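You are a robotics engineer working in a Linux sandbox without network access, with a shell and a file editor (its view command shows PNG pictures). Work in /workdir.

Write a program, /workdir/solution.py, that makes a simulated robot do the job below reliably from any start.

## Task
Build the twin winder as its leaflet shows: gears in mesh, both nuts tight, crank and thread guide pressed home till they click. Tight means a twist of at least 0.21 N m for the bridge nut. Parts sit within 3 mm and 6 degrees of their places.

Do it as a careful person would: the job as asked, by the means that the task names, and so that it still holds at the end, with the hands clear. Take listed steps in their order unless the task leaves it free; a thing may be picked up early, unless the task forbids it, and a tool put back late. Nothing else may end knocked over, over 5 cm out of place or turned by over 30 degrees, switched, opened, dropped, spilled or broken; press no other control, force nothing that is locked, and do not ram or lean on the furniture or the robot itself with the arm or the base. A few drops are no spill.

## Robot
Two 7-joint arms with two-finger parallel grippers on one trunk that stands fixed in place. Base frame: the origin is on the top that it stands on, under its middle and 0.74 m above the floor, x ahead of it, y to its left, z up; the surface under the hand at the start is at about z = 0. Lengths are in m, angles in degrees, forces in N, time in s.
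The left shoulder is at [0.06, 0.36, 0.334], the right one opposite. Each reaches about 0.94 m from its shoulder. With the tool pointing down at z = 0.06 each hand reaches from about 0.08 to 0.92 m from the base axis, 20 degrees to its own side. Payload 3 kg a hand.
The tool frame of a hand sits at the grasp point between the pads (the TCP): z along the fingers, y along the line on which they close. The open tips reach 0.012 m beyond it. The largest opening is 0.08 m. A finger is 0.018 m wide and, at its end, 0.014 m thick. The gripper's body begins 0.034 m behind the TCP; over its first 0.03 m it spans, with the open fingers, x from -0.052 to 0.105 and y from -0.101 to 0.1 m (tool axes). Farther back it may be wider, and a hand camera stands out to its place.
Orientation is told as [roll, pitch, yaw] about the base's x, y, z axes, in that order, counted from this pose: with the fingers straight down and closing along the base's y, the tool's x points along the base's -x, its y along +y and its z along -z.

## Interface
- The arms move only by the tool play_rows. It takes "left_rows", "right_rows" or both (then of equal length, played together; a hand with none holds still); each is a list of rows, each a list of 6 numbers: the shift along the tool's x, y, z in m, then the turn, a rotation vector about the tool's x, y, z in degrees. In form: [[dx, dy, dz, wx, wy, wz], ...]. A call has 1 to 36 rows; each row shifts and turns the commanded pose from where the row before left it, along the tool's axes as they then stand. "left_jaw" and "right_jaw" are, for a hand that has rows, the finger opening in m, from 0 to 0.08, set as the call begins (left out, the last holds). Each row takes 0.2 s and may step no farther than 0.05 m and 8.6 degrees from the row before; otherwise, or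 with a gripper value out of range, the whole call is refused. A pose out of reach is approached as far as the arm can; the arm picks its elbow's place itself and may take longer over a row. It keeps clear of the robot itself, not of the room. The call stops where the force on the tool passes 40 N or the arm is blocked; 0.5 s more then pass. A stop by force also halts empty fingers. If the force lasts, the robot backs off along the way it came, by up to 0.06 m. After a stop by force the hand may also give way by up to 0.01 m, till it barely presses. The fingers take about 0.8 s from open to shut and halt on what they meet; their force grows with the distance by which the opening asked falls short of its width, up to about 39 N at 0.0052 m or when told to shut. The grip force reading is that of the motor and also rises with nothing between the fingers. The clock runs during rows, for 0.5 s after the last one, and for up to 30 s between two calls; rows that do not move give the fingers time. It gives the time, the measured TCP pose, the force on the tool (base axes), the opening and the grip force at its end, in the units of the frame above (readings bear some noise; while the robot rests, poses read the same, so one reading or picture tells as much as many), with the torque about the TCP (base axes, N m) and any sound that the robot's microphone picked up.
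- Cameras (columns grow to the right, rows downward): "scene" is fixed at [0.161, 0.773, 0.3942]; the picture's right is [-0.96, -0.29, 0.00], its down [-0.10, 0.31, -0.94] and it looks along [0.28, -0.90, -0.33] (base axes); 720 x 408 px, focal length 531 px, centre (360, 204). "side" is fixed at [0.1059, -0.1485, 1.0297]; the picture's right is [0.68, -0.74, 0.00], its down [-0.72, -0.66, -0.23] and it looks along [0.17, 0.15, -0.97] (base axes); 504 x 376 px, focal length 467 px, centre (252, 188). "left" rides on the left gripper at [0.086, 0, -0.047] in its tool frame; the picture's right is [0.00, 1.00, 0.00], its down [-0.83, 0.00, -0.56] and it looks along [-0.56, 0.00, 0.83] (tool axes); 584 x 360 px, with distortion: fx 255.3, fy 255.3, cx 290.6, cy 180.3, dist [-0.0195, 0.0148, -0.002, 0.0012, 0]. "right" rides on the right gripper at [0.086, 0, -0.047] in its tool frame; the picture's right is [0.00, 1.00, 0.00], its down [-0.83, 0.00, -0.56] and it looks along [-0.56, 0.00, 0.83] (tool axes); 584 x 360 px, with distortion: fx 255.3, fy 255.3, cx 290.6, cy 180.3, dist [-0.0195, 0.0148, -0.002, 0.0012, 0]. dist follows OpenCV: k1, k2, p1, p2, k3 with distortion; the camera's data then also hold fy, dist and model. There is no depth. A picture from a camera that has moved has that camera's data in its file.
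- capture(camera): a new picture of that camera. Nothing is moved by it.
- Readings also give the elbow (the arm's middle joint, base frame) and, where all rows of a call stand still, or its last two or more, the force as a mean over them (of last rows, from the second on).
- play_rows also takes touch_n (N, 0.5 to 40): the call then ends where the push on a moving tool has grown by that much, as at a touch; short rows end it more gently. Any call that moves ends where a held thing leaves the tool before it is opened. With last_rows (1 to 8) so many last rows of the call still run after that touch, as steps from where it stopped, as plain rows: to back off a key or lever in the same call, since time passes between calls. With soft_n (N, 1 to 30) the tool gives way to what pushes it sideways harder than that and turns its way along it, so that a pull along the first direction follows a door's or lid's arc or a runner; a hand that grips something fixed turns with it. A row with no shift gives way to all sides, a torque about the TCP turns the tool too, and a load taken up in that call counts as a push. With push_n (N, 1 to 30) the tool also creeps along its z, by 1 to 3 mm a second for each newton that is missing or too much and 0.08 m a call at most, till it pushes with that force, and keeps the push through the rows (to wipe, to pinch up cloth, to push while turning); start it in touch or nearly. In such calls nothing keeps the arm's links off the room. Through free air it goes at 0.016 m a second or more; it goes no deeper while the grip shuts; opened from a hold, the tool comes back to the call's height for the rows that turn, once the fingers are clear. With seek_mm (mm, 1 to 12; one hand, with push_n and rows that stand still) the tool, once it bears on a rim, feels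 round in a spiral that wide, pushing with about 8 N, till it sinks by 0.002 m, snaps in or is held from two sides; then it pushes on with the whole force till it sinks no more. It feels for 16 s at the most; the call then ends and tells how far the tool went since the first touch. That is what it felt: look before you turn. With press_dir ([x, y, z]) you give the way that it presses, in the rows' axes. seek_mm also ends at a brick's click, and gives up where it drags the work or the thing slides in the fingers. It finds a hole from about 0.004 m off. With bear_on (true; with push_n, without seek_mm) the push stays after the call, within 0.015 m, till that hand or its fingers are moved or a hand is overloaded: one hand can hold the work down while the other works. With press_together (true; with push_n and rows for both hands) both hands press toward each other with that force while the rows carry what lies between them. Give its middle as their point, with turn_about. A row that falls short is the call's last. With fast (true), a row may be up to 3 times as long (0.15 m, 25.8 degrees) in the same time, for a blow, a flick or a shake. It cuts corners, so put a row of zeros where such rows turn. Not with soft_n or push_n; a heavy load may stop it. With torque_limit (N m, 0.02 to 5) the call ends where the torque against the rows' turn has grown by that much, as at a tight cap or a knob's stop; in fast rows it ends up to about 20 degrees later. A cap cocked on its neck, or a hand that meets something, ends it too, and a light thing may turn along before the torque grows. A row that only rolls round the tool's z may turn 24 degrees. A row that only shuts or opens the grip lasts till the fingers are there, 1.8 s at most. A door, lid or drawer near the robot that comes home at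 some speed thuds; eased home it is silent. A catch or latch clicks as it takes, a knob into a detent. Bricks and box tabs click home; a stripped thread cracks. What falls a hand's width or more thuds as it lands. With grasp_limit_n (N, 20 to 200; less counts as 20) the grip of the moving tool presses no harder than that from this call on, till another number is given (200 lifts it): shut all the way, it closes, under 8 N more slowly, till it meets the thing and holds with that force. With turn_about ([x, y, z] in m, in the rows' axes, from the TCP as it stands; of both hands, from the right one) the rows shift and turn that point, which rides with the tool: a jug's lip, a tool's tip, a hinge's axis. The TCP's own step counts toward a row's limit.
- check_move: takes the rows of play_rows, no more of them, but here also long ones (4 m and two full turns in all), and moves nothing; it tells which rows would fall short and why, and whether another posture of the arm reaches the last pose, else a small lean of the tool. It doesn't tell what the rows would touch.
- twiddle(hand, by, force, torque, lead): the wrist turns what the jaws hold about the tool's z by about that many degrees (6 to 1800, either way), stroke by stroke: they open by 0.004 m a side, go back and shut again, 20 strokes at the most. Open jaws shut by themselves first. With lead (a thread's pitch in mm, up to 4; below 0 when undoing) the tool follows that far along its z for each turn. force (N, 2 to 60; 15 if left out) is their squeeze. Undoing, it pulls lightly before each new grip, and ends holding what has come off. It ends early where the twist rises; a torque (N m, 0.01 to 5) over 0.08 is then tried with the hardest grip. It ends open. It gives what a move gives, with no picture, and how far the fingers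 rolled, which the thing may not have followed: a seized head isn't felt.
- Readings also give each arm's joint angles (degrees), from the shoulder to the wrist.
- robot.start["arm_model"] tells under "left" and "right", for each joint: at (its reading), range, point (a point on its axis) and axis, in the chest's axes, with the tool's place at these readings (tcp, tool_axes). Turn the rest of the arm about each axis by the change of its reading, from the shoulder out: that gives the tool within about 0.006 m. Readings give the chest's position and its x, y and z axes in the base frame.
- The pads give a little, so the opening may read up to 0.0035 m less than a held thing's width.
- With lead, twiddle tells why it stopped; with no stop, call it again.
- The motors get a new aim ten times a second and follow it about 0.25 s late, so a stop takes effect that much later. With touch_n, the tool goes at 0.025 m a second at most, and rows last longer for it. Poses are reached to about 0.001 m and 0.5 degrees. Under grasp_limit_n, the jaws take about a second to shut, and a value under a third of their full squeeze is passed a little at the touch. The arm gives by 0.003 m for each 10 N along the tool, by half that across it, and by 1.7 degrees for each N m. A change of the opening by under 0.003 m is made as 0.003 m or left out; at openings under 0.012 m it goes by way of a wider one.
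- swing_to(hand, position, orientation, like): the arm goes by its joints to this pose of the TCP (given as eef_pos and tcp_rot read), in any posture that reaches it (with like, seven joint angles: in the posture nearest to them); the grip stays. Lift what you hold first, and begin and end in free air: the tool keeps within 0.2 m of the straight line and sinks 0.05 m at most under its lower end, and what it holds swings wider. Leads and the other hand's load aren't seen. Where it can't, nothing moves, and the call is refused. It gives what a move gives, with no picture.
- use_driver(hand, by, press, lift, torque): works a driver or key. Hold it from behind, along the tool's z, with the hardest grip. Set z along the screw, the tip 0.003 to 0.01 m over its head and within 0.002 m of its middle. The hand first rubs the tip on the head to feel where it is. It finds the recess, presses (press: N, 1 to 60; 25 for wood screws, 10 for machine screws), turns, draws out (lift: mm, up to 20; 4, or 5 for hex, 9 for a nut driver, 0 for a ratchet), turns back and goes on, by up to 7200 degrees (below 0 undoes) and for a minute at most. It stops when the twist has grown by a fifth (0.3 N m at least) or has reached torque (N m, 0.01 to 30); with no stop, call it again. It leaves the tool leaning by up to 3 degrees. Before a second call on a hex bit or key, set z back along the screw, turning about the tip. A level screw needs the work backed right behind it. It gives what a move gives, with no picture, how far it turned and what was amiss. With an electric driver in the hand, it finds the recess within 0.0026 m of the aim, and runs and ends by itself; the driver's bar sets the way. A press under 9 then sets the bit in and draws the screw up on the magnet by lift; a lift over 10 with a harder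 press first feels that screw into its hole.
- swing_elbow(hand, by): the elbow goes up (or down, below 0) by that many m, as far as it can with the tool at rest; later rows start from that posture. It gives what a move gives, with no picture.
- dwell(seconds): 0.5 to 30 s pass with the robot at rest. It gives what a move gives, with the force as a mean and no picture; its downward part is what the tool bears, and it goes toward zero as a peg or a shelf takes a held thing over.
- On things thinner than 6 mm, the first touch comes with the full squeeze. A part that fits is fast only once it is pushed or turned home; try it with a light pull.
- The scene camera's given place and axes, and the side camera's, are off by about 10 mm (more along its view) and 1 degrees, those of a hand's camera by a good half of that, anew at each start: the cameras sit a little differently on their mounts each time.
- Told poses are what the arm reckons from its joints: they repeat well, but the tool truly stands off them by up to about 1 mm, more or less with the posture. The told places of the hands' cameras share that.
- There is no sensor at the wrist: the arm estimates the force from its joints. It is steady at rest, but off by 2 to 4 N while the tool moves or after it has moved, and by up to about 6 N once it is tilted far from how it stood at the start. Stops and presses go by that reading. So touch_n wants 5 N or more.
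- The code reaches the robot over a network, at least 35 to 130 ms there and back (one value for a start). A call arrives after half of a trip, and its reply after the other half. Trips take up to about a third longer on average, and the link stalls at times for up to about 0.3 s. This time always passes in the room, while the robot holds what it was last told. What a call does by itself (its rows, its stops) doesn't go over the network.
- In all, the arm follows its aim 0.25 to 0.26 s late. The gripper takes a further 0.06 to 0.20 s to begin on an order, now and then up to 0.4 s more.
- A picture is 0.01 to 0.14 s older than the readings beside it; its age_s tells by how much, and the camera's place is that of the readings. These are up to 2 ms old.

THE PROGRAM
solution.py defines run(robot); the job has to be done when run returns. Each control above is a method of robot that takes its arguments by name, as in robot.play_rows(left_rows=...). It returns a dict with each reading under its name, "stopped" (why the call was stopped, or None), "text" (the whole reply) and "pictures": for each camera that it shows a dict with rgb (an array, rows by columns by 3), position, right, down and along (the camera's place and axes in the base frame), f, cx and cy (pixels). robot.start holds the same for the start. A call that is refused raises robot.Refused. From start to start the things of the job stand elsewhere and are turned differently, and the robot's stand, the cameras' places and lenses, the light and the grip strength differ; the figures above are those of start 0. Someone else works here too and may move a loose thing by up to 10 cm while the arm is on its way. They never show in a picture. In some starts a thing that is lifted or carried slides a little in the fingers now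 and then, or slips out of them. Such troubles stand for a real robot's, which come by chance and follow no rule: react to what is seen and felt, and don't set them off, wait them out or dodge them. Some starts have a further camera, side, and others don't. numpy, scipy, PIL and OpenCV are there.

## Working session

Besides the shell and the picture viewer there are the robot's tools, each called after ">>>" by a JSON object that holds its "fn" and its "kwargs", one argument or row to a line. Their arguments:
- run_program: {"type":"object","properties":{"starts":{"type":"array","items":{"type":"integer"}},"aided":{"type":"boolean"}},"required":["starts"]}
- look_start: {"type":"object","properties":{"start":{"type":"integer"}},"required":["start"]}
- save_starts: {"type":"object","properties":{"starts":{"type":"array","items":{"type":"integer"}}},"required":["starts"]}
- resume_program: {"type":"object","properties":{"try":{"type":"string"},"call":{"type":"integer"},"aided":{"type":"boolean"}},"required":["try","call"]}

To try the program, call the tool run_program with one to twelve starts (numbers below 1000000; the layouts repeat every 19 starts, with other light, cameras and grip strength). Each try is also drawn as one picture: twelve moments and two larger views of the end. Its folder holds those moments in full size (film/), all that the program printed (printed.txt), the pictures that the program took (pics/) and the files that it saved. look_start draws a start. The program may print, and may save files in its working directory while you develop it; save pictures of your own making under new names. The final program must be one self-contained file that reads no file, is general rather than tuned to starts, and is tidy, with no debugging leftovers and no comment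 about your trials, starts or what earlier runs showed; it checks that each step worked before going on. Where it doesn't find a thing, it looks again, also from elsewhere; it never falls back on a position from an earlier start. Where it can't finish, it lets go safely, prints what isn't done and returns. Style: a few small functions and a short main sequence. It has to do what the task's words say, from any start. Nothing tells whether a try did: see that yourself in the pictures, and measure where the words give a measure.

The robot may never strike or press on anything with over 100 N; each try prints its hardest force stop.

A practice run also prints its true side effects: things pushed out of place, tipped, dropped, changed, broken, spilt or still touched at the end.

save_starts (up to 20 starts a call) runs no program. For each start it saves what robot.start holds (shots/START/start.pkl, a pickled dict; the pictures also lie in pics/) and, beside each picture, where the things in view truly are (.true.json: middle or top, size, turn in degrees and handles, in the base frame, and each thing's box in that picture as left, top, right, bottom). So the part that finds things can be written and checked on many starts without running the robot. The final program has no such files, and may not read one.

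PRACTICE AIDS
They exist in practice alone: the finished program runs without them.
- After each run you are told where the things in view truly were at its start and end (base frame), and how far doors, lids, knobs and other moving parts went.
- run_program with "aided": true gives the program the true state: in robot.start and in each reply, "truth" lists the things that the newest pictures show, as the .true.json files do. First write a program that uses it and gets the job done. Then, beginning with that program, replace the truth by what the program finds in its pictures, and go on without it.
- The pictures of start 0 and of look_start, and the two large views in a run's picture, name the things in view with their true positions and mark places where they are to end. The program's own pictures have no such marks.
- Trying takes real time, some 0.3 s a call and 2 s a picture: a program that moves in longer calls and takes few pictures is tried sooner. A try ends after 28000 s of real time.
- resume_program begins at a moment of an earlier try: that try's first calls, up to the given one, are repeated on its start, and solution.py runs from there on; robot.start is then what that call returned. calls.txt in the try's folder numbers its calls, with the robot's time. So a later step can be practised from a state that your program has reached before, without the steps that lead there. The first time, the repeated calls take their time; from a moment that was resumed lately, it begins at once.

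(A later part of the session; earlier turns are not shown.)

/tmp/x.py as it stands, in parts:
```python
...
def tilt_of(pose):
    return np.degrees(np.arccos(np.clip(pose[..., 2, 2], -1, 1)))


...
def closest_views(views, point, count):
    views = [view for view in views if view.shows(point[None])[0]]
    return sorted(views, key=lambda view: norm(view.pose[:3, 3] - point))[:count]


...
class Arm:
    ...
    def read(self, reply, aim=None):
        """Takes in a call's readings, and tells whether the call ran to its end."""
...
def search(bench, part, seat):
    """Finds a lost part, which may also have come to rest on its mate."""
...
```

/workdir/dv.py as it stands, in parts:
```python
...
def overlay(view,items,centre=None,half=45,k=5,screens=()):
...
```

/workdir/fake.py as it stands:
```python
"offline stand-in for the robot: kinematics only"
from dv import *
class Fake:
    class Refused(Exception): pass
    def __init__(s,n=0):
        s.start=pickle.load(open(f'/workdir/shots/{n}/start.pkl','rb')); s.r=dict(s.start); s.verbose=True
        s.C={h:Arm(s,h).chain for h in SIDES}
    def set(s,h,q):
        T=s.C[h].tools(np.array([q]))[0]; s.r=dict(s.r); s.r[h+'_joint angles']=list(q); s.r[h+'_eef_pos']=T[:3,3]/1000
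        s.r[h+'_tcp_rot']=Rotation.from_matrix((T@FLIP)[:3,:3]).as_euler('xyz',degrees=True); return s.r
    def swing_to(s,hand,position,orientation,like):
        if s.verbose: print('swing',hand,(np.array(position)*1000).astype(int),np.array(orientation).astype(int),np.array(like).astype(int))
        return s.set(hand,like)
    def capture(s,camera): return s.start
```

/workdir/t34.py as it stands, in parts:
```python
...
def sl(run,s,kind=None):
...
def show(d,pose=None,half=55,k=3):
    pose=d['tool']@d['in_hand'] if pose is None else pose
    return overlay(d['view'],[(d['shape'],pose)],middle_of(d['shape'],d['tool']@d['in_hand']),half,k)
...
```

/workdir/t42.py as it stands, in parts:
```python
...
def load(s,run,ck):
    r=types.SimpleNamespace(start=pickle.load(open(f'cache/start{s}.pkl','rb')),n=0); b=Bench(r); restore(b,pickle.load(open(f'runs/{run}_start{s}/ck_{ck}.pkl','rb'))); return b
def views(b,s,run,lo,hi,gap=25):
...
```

```bash
cd /workdir && awk '/CHECKPOINT .* red bobbin/{f=1} f' runs/048_start76/log.txt | grep -v capture | head -90 | cut -c1-190
```

```text
== CHECKPOINT 491 red bobbin
plan green bobbin [ 188. -314.    8.] 33 seat 0 17.2 left slant 33 59 at [-5. -2. 17.] 39 [  52   28   25  112   36   27 -118]
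    #492 t1289.4 w2713 swing r  [-344.8 -524.3  231.1] F [-3.2, -1.3, 0.5] gap 38.4 
    #493 t1293.6 w2716 swing l  [ 196.3 -296.4  174.9] F [-0.8, 1.2, 1.3] gap 12.6 
    #495 t1296.5 w2720 play_ l {'left_jaw': 0.039} [ 196.8 -296.8   55.9] F [-1.6, 1.1, 0.7] gap 38.6 
  locate 0.67 [-0.79 -0.06 -0.03] [-0.07 -3.24 -0.  ]
SETBACK there is no room for the fingers at the green bobbin
    #497 t1298.7 w2722 play_ l  [ 216.1 -273.   174.5] F [-0.9, 0.9, -1.8] gap 38.6 
plan green bobbin [ 187. -314.    8.] 30 seat 0 19.9 left slant 30 60 at [-5. -2. 17.] 39 [ 26  47  53 100  -8  43 -94]
    #498 t1301.1 w2727 swing r  [-344.9 -524.5  231.2] F [-3.2, -1.4, 0.6] gap 38.4 
    #499 t1303.0 w2728 swing l  [ 200.4 -304.8  175.2] F [-1.2, 2.3, -1.2] gap 38.6 
    #501 t1305.9 w2732 play_ l {'left_jaw': 0.039} [ 199.8 -304.9   57. ] F [-1.3, 2.0, 0.1] gap 38.6 
  locate 0.63 [ 0.46 -0.2   0.43] [-0.33 -0.43  0.  ]
    #503 t1308.3 w2734 play_ l {'touch_n': 9} [ 183.  -314.1   24.7] F [0.4, 1.7, 1.0] gap 38.6 
    #504 t1309.9 w2741 play_ l {'left_jaw': 0.0} [ 183.  -314.2   24.9] F [0.2, 1.5, -0.6] gap 23.8 
    #505 t1312.1 w2745 play_ l  [ 182.9 -313.4  174.8] F [-0.5, 2.0, -0.2] gap 23.8 
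    #506 t1314.4 w2748 swing l  [ 246. -187.  330.] F [0.3, -0.3, 0.7] gap 23.8 
    #507 t1316.3 w2751 swing l  [318.7 -75.  174.9] F [2.4, -3.2, 0.1] gap 23.8 
    #508 t1318.3 w2754 play_ l  [318.4 -74.7 112.1] F [0.3, -1.5, -0.1] gap 23.8 
  free [ 0.12 -0.86 -0.69  0.02  0.31 -0.12]
  hand [-0.36 -1.07 -0.    0.01 -0.02 -0.19] 0.07
  plate [0.02 0.19 0.03]
  want [317.36 -74.77  84.04]
    #510 t1319.7 w2757 play_ l  [317.7 -74.1 105.3] F [0.7, -3.7, -1.5] gap 23.8 
    #511 t1321.2 w2762 play_ l {'touch_n': 6} [317.1 -75.  101.9] F [1.9, -0.2, 1.7] gap 23.8 STOP 5: touch
  height 17.9
    #512 t1322.4 w2765 play_ l  [317.9 -75.5 113.8] F [-0.7, -0.1, 1.1] gap 23.8 
  free [ 0.78 -0.24  0.73  0.01  0.03 -0.12]
  hand [ 1.6  -0.45  0.    0.    0.17 -0.04] 0.08
  plate [ 0.02 -0.23  0.04]
  want [316.56 -73.69  87.29]
    #514 t1323.8 w2768 play_ l  [316.3 -74.  108. ] F [1.7, -1.0, -0.1] gap 23.8 
    #515 t1325.5 w2774 play_ l {'touch_n': 6} [316.8 -73.8 101.6] F [1.6, -2.3, 0.8] gap 23.8 STOP 6: touch
  height 14.3
    #516 t1329.3 w2800 play_ l {'push_n': 7} [316.4 -73.8 101.6] F [1.1, -3.0, 5.0] gap 23.8 
  height 14.3
    #517 t1333.1 w2824 play_ l {'push_n': 14} [316.8 -74.3 101.5] F [1.6, -0.6, 14.5] gap 23.8 
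  height 14.2
    #518 t1334.3 w2828 play_ l  [316.5 -73.5 110.9] F [1.8, -1.0, -0.7] gap 23.8 
  free [-0.29  0.54 -0.74 -0.01  0.37  0.18]
  hand [-0.91  0.35 -0.    0.    0.27 -0.23] 0.07
  plate [ 0.02 -0.12  0.  ]
  want [317.35 -75.59  86.5 ]
    #520 t1335.5 w2830 play_ l  [316.8 -75.6 107.9] F [1.7, -1.7, 1.2] gap 23.8 
    #521 t1337.3 w2835 play_ l {'touch_n': 6} [318.4 -76.1 101.5] F [1.2, -2.3, 0.2] gap 23.8 STOP 6: touch
  height 15.0
    #522 t1338.5 w2836 play_ l  [317.  -74.5 114.8] F [0.3, -1.4, 0.3] gap 23.8 
  free [-0.23  0.22 -0.31 -0.    0.05  0.03]
  hand [-0.64  0.17 -0.    0.    0.03 -0.05] 0.03
  plate [-0.04  0.06 -0.  ]
  want [318.01 -74.69  85.94]
    #524 t1340.1 w2839 play_ l  [317.4 -74.6 106.2] F [0.0, -2.1, 0.0] gap 23.8 
    #525 t1341.8 w2845 play_ l {'touch_n': 6} [319.  -74.6 101.6] F [1.1, -2.8, 0.0] gap 23.8 STOP 5: touch
  height 15.7
    #526 t1343.0 w2847 play_ l  [317.  -75.7 113.8] F [0.0, -1.6, -0.8] gap 23.8 
  free [ 5.06 -0.11  1.8   0.01  0.21 -0.09]
  hand [ 4.72  0.11  0.01 -0.01 -0.15  0.13] 0.1
  plate [-0.07 -0.21  0.01]
  want [316.25 -72.99  90.05]
    #528 t1344.1 w2849 play_ l  [315.8 -72.5 111. ] F [0.7, -0.8, -0.6] gap 23.8 
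    #529 t1346.2 w2855 play_ l {'touch_n': 6} [316.8 -73.4 101.7] F [1.6, -0.3, 1.3] gap 23.8 STOP 7: touch
  height 11.6
    #530 t1350.0 w2878 play_ l {'push_n': 7} [316.9 -74.1 101.6] F [0.5, -2.5, 9.7] gap 23.8 
  height 11.5
    #531 t1353.8 w2900 play_ l {'push_n': 14} [317.3 -74.4 101.5] F [1.2, 1.2, 13.6] gap 23.8 
  height 11.4
    #532 t1355.3 w2907 play_ l {'left_jaw': 0.032} [317.4 -74.4 101.5] F [1.0, -1.2, -0.6] gap 31.8 
    #533 t1357.1 w2912 play_ l  [ 327.6 -120.   169.6] F [1.9, -0.9, 0.8] gap 31.8 
    #534 t1363.0 w2917 swing l  [318.2 -70.1 174.9] F [-1.5, -0.3, 0.0] gap 31.8 
    #535 t1364.8 w2918 play_ l {'left_jaw': 0.013} [317.6 -70.2 117.8] F [-0.5, 0.3, -0.1] gap 12.8 
    #536 t1369.2 w2929 play_ l {'touch_n': 12} [319.2 -70.2 101.4] F [-0.4, 0.1, 1.6] gap 12.8 STOP 19: touch
  pressed 8.4 
    #537 t1370.0 w2933 play_ l  [318.2 -69.8 106.9] F [-0.8, 0.1, 0.1] gap 12.8 
    #538 t1373.1 w2948 play_ l {'touch_n': 19} [319.2 -70.3 100.2] F [-1.6, -0.1, 1.0] gap 12.8 STOP 13: touch
  pressed 7.2 
    #539 t1373.9 w2952 play_ l  [318.4 -70.1 106.6] F [-0.1, -1.1, -0.5] gap 12.8 
    #540 t1375.3 w2956 play_ l  [317.  -69.4 174.9] F [1.0, 0.8, -0.6] gap 12.8 
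SETBACK the green bobbin is not home
    #541 t1379.2 w2958 swing l  [353.4 -56.5 173.5] F [-1.4, -0.4, 0.7] gap 12.8 
    #543 t1381.6 w2961 swing l  [324.8 -33.2 173.5] F [0.3, 0.4, -1.2] gap 12.8 
    #545 t1383.9 w2963 swing l  [288.9 -45.3 173.5] F [-0.4, 1.2, -1.1] gap 12.8 
    #547 t1386.3 w2965 swing l  [282.5 -82.7 173.3] F [-1.1, 0.2, -1.1] gap 12.8 
    #549 t1393.3 w2971 swing l  [ 337.  -102.4  173.8] F [-0.9, 0.7, -0.1] gap 12.8 
    #551 t1394.8 w2973 swing l  [347.1 -93.8 173.4] F [-0.4, 1.7, 1.2] gap 12.8 
on mate 0.25 [0.6  0.77 8.01] 6
    #553 t1397.8 w2976 swing l  [375.2  -6.5 165. ] F [-0.6, -0.2, 0.2] gap 12.8 
    #555 t1400.2 w2978 swing l  [346.2  16.9 164.6] F [0.7, 0.4, -2.5] gap 12.8 
    #557 t1402.5 w2980 swing l  [311.    4.7 164.5] F [0.2, 1.2, -1.2] gap 12.8 
    #559 t1404.9 w2982 swing l  [304.6 -32.9 164.9] F [-0.9, 2.3, -1.1] gap 12.8 
    #561 t1406.4 w2984 swing l  [310.9 -44.3 164. ] F [-0.7, 2.1, 0.4] gap 12.8 
```

```bash
cd /workdir && awk '/CHECKPOINT .* big gear/{f=1} f' runs/048_start74/log.txt | grep -vE 'capture|swing' | head -100 | cut -c1-170
```

```text
== CHECKPOINT 273 big gear
plan spacer [ 330. -186.    9.] 0 seat 0 1.9 right slant 7 7 at [ 0.  0. 30.] 32 [ 25 -18   9 163   1  41 -16]
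    #276 t538.4 w1046 play_ r {'right_jaw': 0.032} [ 333.7 -182.5   76.2] F [-1.2, -1.2, -2.1] gap 32.0 
  locate 0.72 [-0.23 -0.23 -0.03] [ 0. -0. -0.]
    #278 t540.8 w1048 play_ r {'touch_n': 9} [ 329.7 -186.7   38.2] F [-0.3, 0.4, 0.4] gap 32.0 
    #279 t542.4 w1052 play_ r {'right_jaw': 0.0} [ 329.7 -186.8   38.3] F [-0.2, 0.3, 0.4] gap 17.2 
    #280 t544.4 w1055 play_ r  [ 329.6 -186.5  174.9] F [-0.2, -1.0, -1.0] gap 17.2 
    #282 t548.5 w1060 play_ r  [267.3 128.5 117.3] F [-0.1, 0.3, -0.5] gap 17.2 
  free [-0.81 -0.14  0.14 -0.01 -1.12 -0.01]
  hand [-0.58 -0.13  0.   -0.01 -0.93 -0.03] 0.39
  plate [-0.06 -0.19 -0.34]
  want [268.21 128.9   54.55]
    #284 t549.9 w1062 play_ r  [269.1 129.4 111. ] F [-0.4, -1.1, -0.2] gap 17.2 
    #285 t555.7 w1073 play_ r {'touch_n': 6} [268.3 129.4  54.2] F [0.3, -2.5, -2.6] gap 17.2 STOP 25: touch
  height -0.4
    #286 t557.2 w1075 play_ r {'right_jaw': 0.025} [268.3 129.4  54.1] F [0.6, -2.1, -3.2] gap 25.2 
    #287 t559.2 w1076 play_ r  [271.6 136.8 174.8] F [-1.3, -0.3, -0.7] gap 25.2 
    #289 t562.9 w1079 play_ r {'right_jaw': 0.013} [268.3 129.5  82. ] F [0.1, -0.8, -1.9] gap 13.3 
    #290 t566.6 w1085 play_ r {'touch_n': 12} [268.4 129.9  69.1] F [0.6, -0.6, -0.9] gap 13.3 STOP 15: touch
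  pressed 0.1 
    #291 t568.4 w1088 play_ r  [267.8 128.6 174.3] F [0.2, -1.0, -1.0] gap 13.3 
== CHECKPOINT 291 spacer
plan spacer [ 131. -135.    0.] 0 seat 0 1.6 left slant 0 0 at [ 0. -0. 30.] 32 [  80    6    1  136    0   36 -166]
    #300 t590.6 w1103 play_ l {'left_jaw': 0.032} [ 130.8 -135.    68. ] F [0.3, -0.5, 0.0] gap 31.7 
  locate 0.82 [ 0.33 -0.41  0.04] [ 0. -0. -0.]
    #302 t593.2 w1106 play_ l {'touch_n': 9} [ 131.8 -135.9   29.6] F [1.0, 0.3, 0.9] gap 31.7 
    #303 t594.8 w1107 play_ l {'left_jaw': 0.0} [ 131.7 -135.9   29.8] F [1.0, 0.2, 1.2] gap 17.2 
    #304 t597.1 w1110 play_ l  [ 132.  -135.6  174.8] F [1.0, 0.4, -0.2] gap 0.0 heard: thud | STOP 8: the held thing left the tool
SETBACK the spacer has slipped
on mate 0.17 [-0.1   0.73  8.51] 5
on mate 0.19 [ 0.07 -0.08  9.5 ] 6
found spacer [471.34 232.29   4.49   1.06  26.86  -0.22] 0.7229020786724717
SETBACK no hand gets round the spacer
on mate 0.0 [0. 0. 0.] 0
on mate 0.16 [-0.43  0.34  8.51] 6
found spacer [ 487.03  233.38   31.69 -169.7   -17.91   39.59] 0.6496446496222669
plan spacer [487. 233.  32.] 153 mat 0 26.9 left slant 34 34 at [-8. -9.  4.] 32 [  7  -7   5 156  76  26 -95]
    #432 t843.2 w1360 play_ l {'left_jaw': 0.032} [467.2 259.4  64.7] F [1.7, -0.4, -1.3] gap 32.0 
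  locate 0.34 [-1.28 -6.92  0.07] [ 0.22 -3.87 -0.04]
SETBACK the spacer is not where it was
    #434 t845.4 w1362 play_ l  [452.2 287.3 175.4] F [1.3, 1.3, -1.6] gap 32.0 
on mate 0.0 [0. 0. 0.] 0
on mate 0.16 [0.1  0.11 9.5 ] 6
found spacer [471.4  232.36   4.15  -8.57  25.83 -41.17] 0.7111369761774706
SETBACK no hand gets round the spacer
on mate 0.0 [0. 0. 0.] 0
on mate 0.15 [-0.64  0.08  9.5 ] 6
found spacer [471.85 232.86   4.45  -6.98  25.2  -41.4 ] 0.7330340415588421
plan spacer [472. 233.   4.] 25 mat 0 30.5 left slant 30 30 at [-12.  -4.  31.] 32 [ 15  -7   7 157  87   9 -89]
    #562 t1098.6 w1646 play_ l {'left_jaw': 0.032} [460.4 249.2  71. ] F [0.6, -0.8, -2.2] gap 32.0 
  locate 0.45 [-0.16 -0.94  0.07] [ 4.11 -1.    0.04]
SETBACK there is no room for the fingers at the spacer
    #564 t1100.6 w1648 play_ l  [439.4 267.2 174.7] F [0.6, -0.8, -2.1] gap 32.0 
plan spacer [473. 233.   4.] 22 mat 0 31.9 left slant 25 25 at [-12.  -2.  30.] 32 [  5  -7  14 158  66  14 -78]
    #567 t1112.1 w1663 play_ l {'left_jaw': 0.032} [464.4 248.7  69.9] F [1.2, -0.4, -0.8] gap 32.0 
  locate 0.46 [ 0.23 -1.05 -0.52] [-1.54  0.28 -0.01]
    #569 t1114.7 w1665 play_ l {'touch_n': 9} [475.2 235.7  34.9] F [0.7, -0.6, -0.8] gap 32.0 
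    #570 t1116.2 w1666 play_ l {'left_jaw': 0.0} [475.1 235.8  35.1] F [0.3, -0.5, 0.1] gap 0.0 
    #571 t1117.9 w1668 play_ l {'left_jaw': 0.032} [475.1 235.8  35. ] F [0.6, -0.7, -0.3] gap 32.0 
SETBACK the fingers did not close on the spacer
    #572 t1120.1 w1669 play_ l  [459.9 254.4 173.7] F [1.3, -0.2, -2.0] gap 32.0 
on mate 0.18 [ 0.18 -1.2   2.01] 1
found spacer [ 279.6   467.21   21.73 -118.73   63.21   65.24] 0.5344692491902573
SETBACK no hand gets round the spacer
on mate 0.3 [-3.74  0.24 10.5 ] 1
on mate 0.16 [-0.1  -0.04  9.49] 6
found spacer [ 497.62 -173.47   17.02   -5.66  103.33  -24.16] 0.548327486165161
plan crank [ 454. -222.   18.] 90 mat 0 15.3 left slant 0 0 at [-0.  6.  5.] 25 [  55   35    0   91    0   52 -115]
    #653 t1280.7 w1849 play_ l {'left_jaw': 0.025} [ 452.7 -215.7   61.7] F [-0.8, -0.5, 1.2] gap 25.0 
  locate 0.69 [1.6  0.84 1.3 ] [-3.98  0.03 -1.41]
    #655 t1283.3 w1852 play_ l {'touch_n': 9} [ 455.3 -215.3   24.5] F [0.8, -1.2, -0.3] gap 25.0 
    #656 t1284.9 w1860 play_ l {'left_jaw': 0.0} [ 455.4 -215.3   24.7] F [1.2, -1.1, 0.1] gap 12.0 
    #657 t1287.3 w1872 play_ l  [ 455.4 -215.   175.1] F [-0.3, -0.4, -1.1] gap 12.0 
    #659 t1291.8 w1891 play_ l  [ 323.5 -164.2   68.6] F [-0.1, -0.5, -1.1] gap 12.0 
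    #660 t1295.9 w1908 play_ l {'touch_n': 5} [ 322.8 -165.6   25.8] F [0.1, 0.0, 1.0] gap 12.0 STOP 17: touch
    #661 t1296.9 w1913 play_ l {'left_jaw': 0.018} [ 323.1 -164.7   25.7] F [0.6, -0.1, 0.3] gap 17.9 
    #662 t1299.1 w1915 play_ l  [ 323.7 -163.9  174.3] F [0.3, 0.1, -0.6] gap 17.9 
SETBACK no hand gets round the spacer
on mate 0.0 [ 0.  0. 33.] 2
found spacer [ 489.37 -183.34   -1.67  -13.51   65.95  -21.75] 0.5662341761350668
SETBACK no hand gets round the spacer
on mate 0.0 [ 0.  0. 41.] 2
found spacer [ 485.87 -184.27    6.59    1.27   65.28   -0.91] 0.5042391070722975
SETBACK no hand gets round the spacer
on mate 0.0 [ 0.   0.  32.5] 2
found spacer [ 487.08 -184.82   11.73    2.92   99.83    6.1 ] 0.5281599183818658
SETBACK no hand gets round the spacer
```

```bash
cd /workdir && export OMP_NUM_THREADS=1 OPENBLAS_NUM_THREADS=1 && cat > t55.py <<'E'
from t34 import *
from t42 import load,views
A=sl('048',76,'green bobbin'); B=sl('048',80,'green bobbin');C=sl('048',78,'green bobbin')
ims=[show(d,half=50,k=3) for d in (A[0],B[0],C[0])]
b=load(74,'048',291); V=views(b,74,'048',305,430,0); p=np.array([478,232,18.]); V=closest_views(V,p,6)
ims+=[overlay(v,[],p,50,3) for v in V[:2]]
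cv2.imwrite('v/a.png',np.hstack(ims)[...,::-1])
E
python3 t55.py; grep -h 'plan green bobbin' runs/048_start{78,80}/log.txt; grep -A12 'plan green bobbin' runs/048_start{78,80}/log.txt | grep hand
```

```text
plan green bobbin [ 186. -281.    7.] 31 seat 0 9.6 left slant 22 45 at [-3. -1. 15.] 32 [  61   22   16  119   22   22 -101]
plan green bobbin [ 179. -316.   17.] 147 mat 0 23.9 left slant 29 29 at [-9.  1. -2.] 39 [ 28  46  51 100  -7  43 -95]
plan green bobbin [ 177. -316.   17.] 152 mat 0 29.2 left slant 28 28 at [-9.  3. -3.] 39 [  61   30   13  104   32   40 -109]
plan green bobbin [ 306. -220.    9.] 0 seat 0 0.8 left slant 0 0 at [-0.  0. 14.] 39 [ 67  24   0 108   0  46  13]
```

View /workdir/v/a.png

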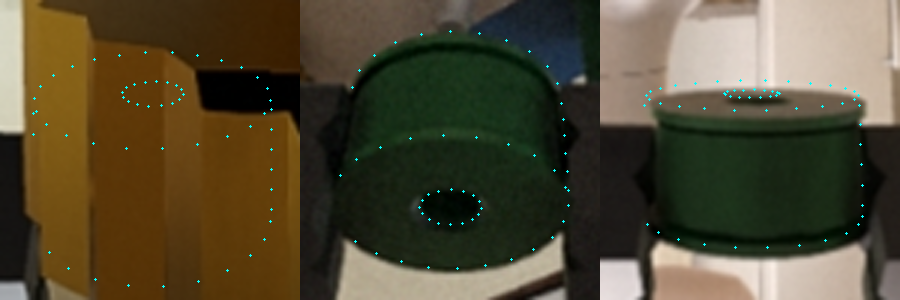

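```bash
cd /workdir && cat src/j_plan.py
```

```text
# ---------------------------------------------------------------- choosing how to hold a part and where to take it

HOVER, STANDOFF = 175, 38
# How far the pads may lie above a hold, beside it and askew: in a firm grip, and in one just fit to shift a part.
FIRM = ((0, 0, 0), (2.7, 0, 0), (5, 0, 0), (6.5, 0, 0))
SCANT = tuple(itertools.product((1, 5, 8.5, 11.5), (0, -5, 5, -10, 10), (0, -7, 7)))
# Frames whose y axes are the ways in which the fingers may close on a part.
ROUND = [turn(z=spin) for spin in range(0, 360, 15)]
ENDS = [turn(x=90), turn(x=-90)]
ALONG_X = [turn(z=90), turn(z=-90)]
# Where a part can be held: the pads' middle, the width there and the ways to close. The first is best to seat it.
HOLDS = {"bush": [(0, 0, 18, 16, ROUND), (0, 0, 0, 16, ROUND), (0, 0, 9, 18, ENDS)],
         "big gear": [(0, 0, 49, 8, ROUND), (0, 0, 62, 8, ROUND), (0, 0, 20, 61, ROUND), (0, 0, 3, 8, ROUND)],
         "spindle gear": [(0, 0, 36, 15, ROUND), (0, 0, 48, 8, ROUND), (0, 0, 15, 26, ROUND), (0, 0, 3, 8, ROUND)],
         "idler gear": [(0, 0, 36, 15, ROUND), (0, 0, 49, 8, ROUND), (0, 0, 19, 38, ROUND), (0, 0, 3, 8, ROUND)],
         "spacer": [(0, 0, 27, 18, ROUND), (0, 0, 5, 18, ROUND), (0, 0, 16, 32, ENDS)],
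         "bar": [(0, y, 7, 32, [turn(y=roll) @ way for roll in (0, -13, 13, -17, 17, -22, 22) for way in ALONG_X])
                 for y in (-20, 20, -25, 25, -15, 15, -10, 10, -30, 30, 0)],
         "nut": [(0, 0, 13, 29.4, ROUND), (0, 0, 5, 29.4, ROUND), (0, 0, 7, 14, ENDS)],
         "guide": [(0, 0, 43.5, 18, ROUND), (0, 0, 52, 18, ROUND), (0, 0, 17, 10, ROUND), (0, 0, 1, 10, ROUND),
                   (0, 0, 26, 52, ENDS)],
         "crank": [(0, 0, 10.5, 20, ROUND), (13.7, 0, 11, 47.3, ALONG_X), (30, 0, 21, 14.6, ROUND),
                   (31, 0, 13.5, 27, ENDS), (0, 0, 5.5, 11, ENDS)],
         **{f"{colour} reel": [(0, 0, 38, 31, ROUND), (0, 0, 10, 31, ROUND), (0, 0, 24, 48, ENDS)]
            for colour in COLOURS},
         **{f"{colour} bobbin": [(0, 0, 11, 25, ROUND), (0, 0, 2, 25, ROUND), (0, 0, 6.5, 13, ENDS)]
            for colour in COLOURS}}


@dataclass(eq=False)
class Grasp:
    """The tool's pose in the part's frame, the width held, the opening to come in with and the hold's rank."""
    tool: np.ndarray
    width: float
    opening: float = 0.0
    cost: float = 0.0
    rank: int = 0

    def alike(self, part):
        """A key shared by the grasps that differ only by a turn of a round part."""
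        return (self.width, *self.tool[2].round(1)) if part.shape.period < 90 else self


def hovering(tools):
    tools = tools.copy()
    tools[..., 2, 3] = np.maximum(tools[..., 2, 3], HOVER)
    return tools


def spun(pose, period=15.0):
    """The pose, turned all the way round the vertical through it."""
    pivot = shift(*pose[:3, 3])
    return np.array([pivot @ turn(z=spin) for spin in np.arange(0, 359, period)]) @ inv(pivot) @ pose


def slant_cost(tools):
    return ((180 - tilt_of(tools)) / 35) ** 2 + (3 * tools[..., 2, 1]) ** 2


def tightness(bench, tools, opening, *but):
    """How awkward it is for the hand to be at each of the poses, for lack of room."""
    room, raised = clearance(hand_at(np.r_[tools, shift(z=5) @ tools], opening),
                             bench.things(*but) + bench.furniture(), 6.0).reshape(2, -1)
    return np.where(np.minimum(room, raised) > 0.8, (6 - raised) ** 2 / 10, np.inf)


def strain(bench, arm, tools, standoff=0):
    """How awkward it is for the arm to come down to each of the poses, and its postures above them."""
    paths = np.stack([hovering(tools @ shift(z=-standoff)), tools], 1)
    return bench.postures(arm, paths, arm.other.rest(tools[0]))


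def bite(shape, grips, width):
    """The area over which the shape meets the pad that has less of it."""
    pads = [flat_grid(4)[:, [0, 2, 1]] * 2 + [0, side * (width / 2 - 2), 3] for side in (1, -1)]
    return 4 * np.min([(shape.distance(apply(grips, pad)) < 0).sum(1) for pad in pads], 0)


def grips_on(part, pose, hold, count=500, offsets=FIRM):
    """The best ways to take that hold of the part from above while it has this pose, and their costs."""
    (*point, width, ways), up = hold, pose[2, :3]
    ways = turn(z=np.degrees(np.arctan2(up[1], up[0])) * (ways is ROUND)) @ ways
    turns = np.vstack([ways @ turn(y=lean) @ FLIP @ shift(z=-3) for lean in np.arange(-180, 180, 7.5)])
    turns = turns[(tilt_of(pose @ turns) > 125) & (slant_cost(pose @ turns) < 3.5)]
    grips = np.vstack([shift(*point + rise * up) @ turns @ shift(aside) @ turn(x=skew)
                       for rise, aside, skew in offsets])
    area = bite(part.shape, grips, width)
    off = np.repeat(norm(offsets, axis=1), len(turns))
    costs = np.minimum((off / 5.5) ** 4, off / 2) + (35 / (area + 1)) ** 2 + slant_cost(pose @ grips)
    costs[(area < 24) | (clearance(hand_at(grips, width + 5), [(part.shape, np.eye(4))], 1.0) < 0.5)] = np.inf
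    order = np.argsort(costs)[:min(np.isfinite(costs).sum(), count)]
    return grips[order], costs[order]


def grasps_of(bench, part, count, offsets=FIRM):
    """Those of the best so many grasps of each hold for which there is room round the part."""
    for rank, hold in enumerate(HOLDS[part.kind]):
        grips, costs = grips_on(part, part.pose, hold, count, offsets)
        for at in range(0, len(grips), 100):
            some, width = slice(at, at + 100), hold[3]
            poses = part.pose @ np.r_[grips[some], grips[some] @ shift(z=-STANDOFF)]
            wide, narrow = (tightness(bench, poses, width + spare, part).reshape(2, -1).max(0) + costs[some] + 7 / spare
                            for spare in (14, 7))
            yield from (Grasp(grip, width, width + (14 if a < b else 7), min(a, b), rank)
                        for grip, a, b in zip(grips[some], wide, narrow) if b < np.inf)


class Landing:
    """Setting a part down in one of some poses, which differ by level shifts and turns only."""

    def __init__(self, bench, part, poses, costs=0.0, on_seat=False):
        self.bench, self.part, self.poses, self.costs, self.on_seat = bench, part, poses, costs, on_seat
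        self.known = {}

    def rough_cost(self, grasp):
        slant = slant_cost(self.poses[0] @ grasp.tool)
        return 4 * slant + 1.5 * min(grasp.rank, 2) ** 2 if self.on_seat else slant + 14

    def cost(self, arm, grasp):
        key = arm, grasp.alike(self.part) if self.on_seat else grasp
            self.known[key] = self.plan(arm, grasp)[0]

    def plan(self, arm, grasp):
        """The cost of the best pose for the part so held, that pose and the arm's posture above it."""
        tools = self.poses @ grasp.tool
        costs = self.costs + tightness(self.bench, shift(z=1) @ tools, grasp.width + 7, self.part)
        others = [] if self.on_seat else self.bench.things(self.part)
        room = clearance([(self.part.shape, shift(z=4) @ self.poses)], others)
        free = np.flatnonzero((costs < np.inf) & (room > 2))
        if not len(free):
            return np.inf, None, None
        strains, joints = strain(self.bench, arm, tools[free])
        best = np.argmin(costs[free] + strains)
        return costs[free[best]] + strains[best], self.poses[free[best]], joints[best]


class Handover:
    """Passing a part to the other hand, which takes it from the top for a landing."""

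    def __init__(self, landing):
        self.landing, self.part, self.known = landing, landing.part, {}
        hold = HOLDS[self.part.kind][0]
        self.grips, costs = grips_on(self.part, landing.poses[0], hold)
        self.takes = [Grasp(grip, hold[3], hold[3] + 10, cost) for grip, cost in zip(self.grips, costs)]
        self.costs = costs + [landing.rough_cost(take) for take in self.takes]

    def rough_cost(self, grasp):
        """The giving hand has to leave the top free."""
        top = inv(grasp.tool) @ self.grips[0]
        return 2 + 20 * max(0, top[2, 2] - 0.2) + 0.3 * max(0, 22 - norm(top[:3, 3]))

    def cost(self, arm, grasp):
        key = arm, grasp.alike(self.part)
            self.known[key] = min([cost for cost, _ in self.choices(arm, grasp, 2)], default=np.inf)

    def choices(self, arm, grasp, count):
        """The best grasps for the other hand, after their costs."""
        path = np.vstack([self.grips @ shift(z=-back) for back in (0, 25)])
        giver = hand_at(grasp.tool, grasp.width + 7) + hand_at(grasp.tool @ shift(z=-20), grasp.width + 7)
        room = clearance(hand_at(path, self.takes[0].opening), giver, 9.0).reshape(2, -1).min(0)
        room = np.minimum(room, clearance(hand_at(self.grips, self.takes[0].width)[1:], giver, 9.0))
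        costs = np.where(room > 3, self.costs + (9 - room) ** 2 / 20, np.inf)
        return [(costs[i] + self.landing.cost(arm.other, self.takes[i]), self.takes[i])
                for i in np.argsort(costs)[:count] if costs[i] < np.inf]

    def plan(self, arm, grasp):
        """The cost of the best meeting, the other hand's grasp, and both arms' postures before it closes in."""
        meetings = [(cost + effort, take, *postures) for cost, take in self.choices(arm, grasp, 8)
                    for effort, *postures in [plan_meeting(self.landing.bench, arm, grasp.tool, take.tool)]]
        return min(meetings, key=first, default=(np.inf, None, None, None))


def plan_meeting(bench, arm, giving, taking):
    """How awkward it is for the hands to meet over the plate, each from its own side, and the arms' postures."""
    across = unit(taking[:3, 2] - giving[:3, 2]) * arm.outward
    between = shift(*giving[:3, 3])
    between[:3, :3] = Rotation.align_vectors([across], [[0, 1, 0]])[0].as_matrix()
    poses = np.array([shift(bench.plate[0, 3], 0, 215) @ turn(z=yaw) @ turn(y=roll) @ inv(between)
                      for yaw in (0, -25, 25) for roll in range(0, 360, 20)])
    standing = [*bench.furniture(), (TABLE, shift(z=PARTS_TOP))]
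    poses = poses[clearance(hand_at(poses @ giving, 60) + hand_at(poses @ taking, 60), standing, 20.0) >= 20]
    if not len(poses):
        return np.inf, None, None
    paths = poses[:, None] @ taking @ [shift(z=-2 * STANDOFF), np.eye(4)]
    (mine, joints), (theirs, other_joints) = (bench.postures(hand, path, hand.other.rest())
                                              for hand, path in ((arm, poses[:, None] @ giving), (arm.other, paths)))
    closest, _ = arm.other.chain.solve(paths[:, 1], other_joints, 6)
    costs = np.where(arm.chain.shared_room(joints, arm.other.chain, closest) > 3, mine + theirs, np.inf)
    return costs.min(), joints[costs.argmin()], other_joints[costs.argmin()]


def seat_landings(bench, part, seat):
    """The part on its seat, in all the ways that look the same."""
    ends = [np.eye(4)] + part.shape.reversible * [shift(*part.shape.middle) @ FLIP @ shift(*-part.shape.middle)]
    return [Landing(bench, part, spun(seat, part.shape.period or 15) @ end, on_seat=True) for end in ends]


def mat_landings(bench, part, pose):
    """The part, resting as in this pose, on the roomiest spot of the mat on either side of the plate."""
    resting = shift(*-middle_of(part.shape, pose)[:2], MAT_TOP - apply(pose, part.shape.rims[:, :3])[:, 2].min()) @ pose
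    for side in (1, -1):
        spots = apply(bench.plate, np.mgrid[-110:100:15, :320:15, 22:23].reshape(3, -1).T * [1, side, 1])
        room = np.min([shape.distance(apply(inv(at), spots)) for shape, at in bench.things(part)[1:]], 0)
        spot = spots[np.argmax(np.minimum(room, 70) - abs(spots[:, 1]) / 50 - abs(spots[:, 0] - 330) / 8)]
        poses = spun(shift(*spot[:2])) @ resting
        yield Landing(bench, part, poses, 8.0 * (norm((poses - pose)[:, :3, 2:] * [100, 1], axis=(1, 2)) < 70))


def repetition(part, arm, grasp):
    """The cost of taking hold much as in a try that came to nothing."""
    ways = [inv(tool) @ part.pose @ grasp.tool for hand, tool in part.tried if hand is arm]
    return sum(max(0, 4 - norm(rotvec(way)) / 15) for way in ways if norm(way[:3, 3]) < 20)


def best_pick(bench, part, goals, count, offsets=FIRM):
    """The cost, arm, grasp and first posture of the best way to bring the part to one of the goals, and that goal."""
    options = sorted(((grasp.cost + goal.rough_cost(grasp), grasp, goal)
                      for grasp in grasps_of(bench, part, count, offsets) for goal in goals), key=first)
    best, efforts = (45,), {}
    while options and options[0][0] + 1 < best[0]:
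        batch, options = options[:40], options[40:]
        if new := [grasp for _, grasp, _ in batch if grasp not in efforts]:
            tools = part.pose @ np.array([grasp.tool for grasp in new])
            efforts.update(zip(new, zip(*(zip(*strain(bench, arm, tools, STANDOFF)) for arm in bench.arms))))
        plans = [(cost + effort + 0.5 * arm.parked() + repetition(part, arm, grasp), arm, grasp, joints, goal)
                 for cost, grasp, goal in batch for arm, (effort, joints) in zip(bench.arms, efforts[grasp])]
        for cost, arm, grasp, joints, goal in sorted(plans, key=first):
            if cost + 0.3 < best[0] and len(goal.known) < count / 10:
                best = min(best, (cost + goal.cost(arm, grasp), arm, grasp, joints, goal), key=first)
    return best


def plan_pick(bench, part, seat):
    """The next move: of the part to its seat or to a handier place, or else of a neighbour out of its way."""
    landings = seat_landings(bench, part, seat)
    goals = [*landings, *map(Handover, landings), *mat_landings(bench, part, part.pose)]
    cost, *plan = best_pick(bench, part, goals, 400)
    if cost > 8:
        cost, *plan = best_pick(bench, part, goals, 1500)
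    loose = [(norm((other.pose - part.pose)[:3, 3]), other)
             for other in bench.parts if not other.fitted and other.pose is not None]
    for distance, other in sorted(loose, key=first):
        if not plan and distance < 100:
            goals = [*mat_landings(bench, other, other.pose)]
            part, (cost, *plan) = other, best_pick(bench, other, goals, *((1000, FIRM) if distance else (10000, SCANT)))
    best=(cost,*plan); plan and log("plan", part.kind, part.pose[:3,3].round(), int(tilt_of(part.pose)), 'air' if isinstance(best[4], Handover) else 'seat' if best[4].on_seat else 'mat', 0, round(best[0], 1), best[1].side, 'slant', int(180-tilt_of(part.pose@best[2].tool)), int(180-tilt_of(getattr(best[4],'landing',best[4]).poses[0]@best[2].tool)), 'at', best[2].tool[:3,3].round(), int(best[2].opening), best[3].astype(int))
    return (part, *plan) if plan else None
```

```bash
cd /workdir && export OMP_NUM_THREADS=1 OPENBLAS_NUM_THREADS=1 && ls runs/048_start74/pics | grep -c png; cat > t56.py <<'E'
from t34 import *
R=[]
for d in sorted(glob.glob('runs/0[234][0-9]_start*')):
    if not re.search(r'0(34|44|48)_',d): continue
    T=open(d+'/log.txt').read()
    for seg in re.split(r'\n(?=plan )',T)[1:]:
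        m=re.search(r'#(\d+) capture \w+\n(  free.*\n)?  hand .* (\S+)\n  plate',seg)
        if not m: continue
        try: D=pickle.load(open(f'{d}/sl_{m[1]}.pkl','rb'))
        except: continue
        R.append((D['tool'][2,:3]@CAMERA_AT,180-tilt_of(D['tool']),seg.count('  want'),float(m[3]),D['kind'],d[5:],seg.split('\n')[0].split(']')[1].split()[:2]))
R.sort(key=first)
for r in R[:22]: print(int(r[0]),int(r[1]),*r[2:])
A=np.array([r[:4] for r in R])
for lo,hi in ((-99,-10),(-10,20),(20,40),(40,55),(55,75),(75,200)):
    a=A[(A[:,0]>lo)&(A[:,0]<=hi)]; print(lo,hi,len(a),a[:,2].mean().round(2),(a[:,2]==1).mean().round(2))
from t42 import load,views
b=load(74,'048',291); p=np.array([478,232,18.]); V=closest_views(views(b,74,'048',0,700,30),p,40)
cv2.imwrite('v/a.png',np.hstack([overlay(v,[],p,50,3) for v in V[2:30:7]])[...,::-1])
E
python3 t56.py
```

```text
278
-51 60 5 0.07 green bobbin 048_start76 ['30', 'seat']
-39 52 1 0.35 guide 048_start75 ['83', 'seat']
-27 45 1 0.34 green bobbin 034_start40 ['30', 'seat']
-27 45 1 0.3 spacer 034_start45 ['87', 'seat']
-27 45 1 0.23 green bobbin 048_start78 ['31', 'seat']
-14 37 1 0.41 green reel 044_start54 ['91', 'seat']
-2 30 1 0.37 idler gear 034_start41 ['0', 'seat']
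-2 30 1 0.31 idler gear 048_start79 ['0', 'seat']
-2 30 1 0.39 bush 048_start77 ['0', 'seat']
-2 30 1 0.41 red reel 034_start43 ['0', 'seat']
-2 29 2 0.27 guide 044_start55 ['78', 'seat']
-1 29 1 0.41 red reel 044_start62 ['0', 'seat']
10 22 1 0.55 idler gear 034_start49 ['39', 'seat']
10 22 1 0.44 big gear 048_start80 ['24', 'seat']
10 22 1 0.36 guide 044_start63 ['67', 'seat']
10 22 1 0.41 big gear 048_start72 ['25', 'seat']
10 22 1 0.36 green bobbin 044_start62 ['0', 'seat']
10 22 1 0.32 spacer 044_start54 ['0', 'seat']
10 22 2 0.28 crank 048_start80 ['93', 'air']
10 22 1 0.3 guide 034_start44 ['67', 'seat']
10 22 1 0.36 crank 048_start71 ['95', 'air']
10 22 1 0.29 spacer 034_start35 ['0', 'seat']
-99 -10 6 1.67 0.83
-10 20 26 1.08 0.92
20 40 96 1.24 0.84
40 55 427 1.27 0.9
55 75 72 1.47 0.92
75 200 7 1.29 0.86Traceback (most recent call last):
  File "/workdir/t56.py", line 19, in <module>
    cv2.imwrite('v/a.png',np.hstack([overlay(v,[],p,50,3) for v in V[2:30:7]])[...,::-1])
                          ~~~~~~~~~^^^^^^^^^^^^^^^^^^^^^^^^^^^^^^^^^^^^^^^^^^^
    return _nx.concatenate(arrs, 1, dtype=dtype, casting=casting)
           ~~~~~~~~~~~~~~~^^^^^^^^^^^^^^^^^^^^^^^^^^^^^^^^^^^^^^^
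ValueError: need at least one array to concatenate
```

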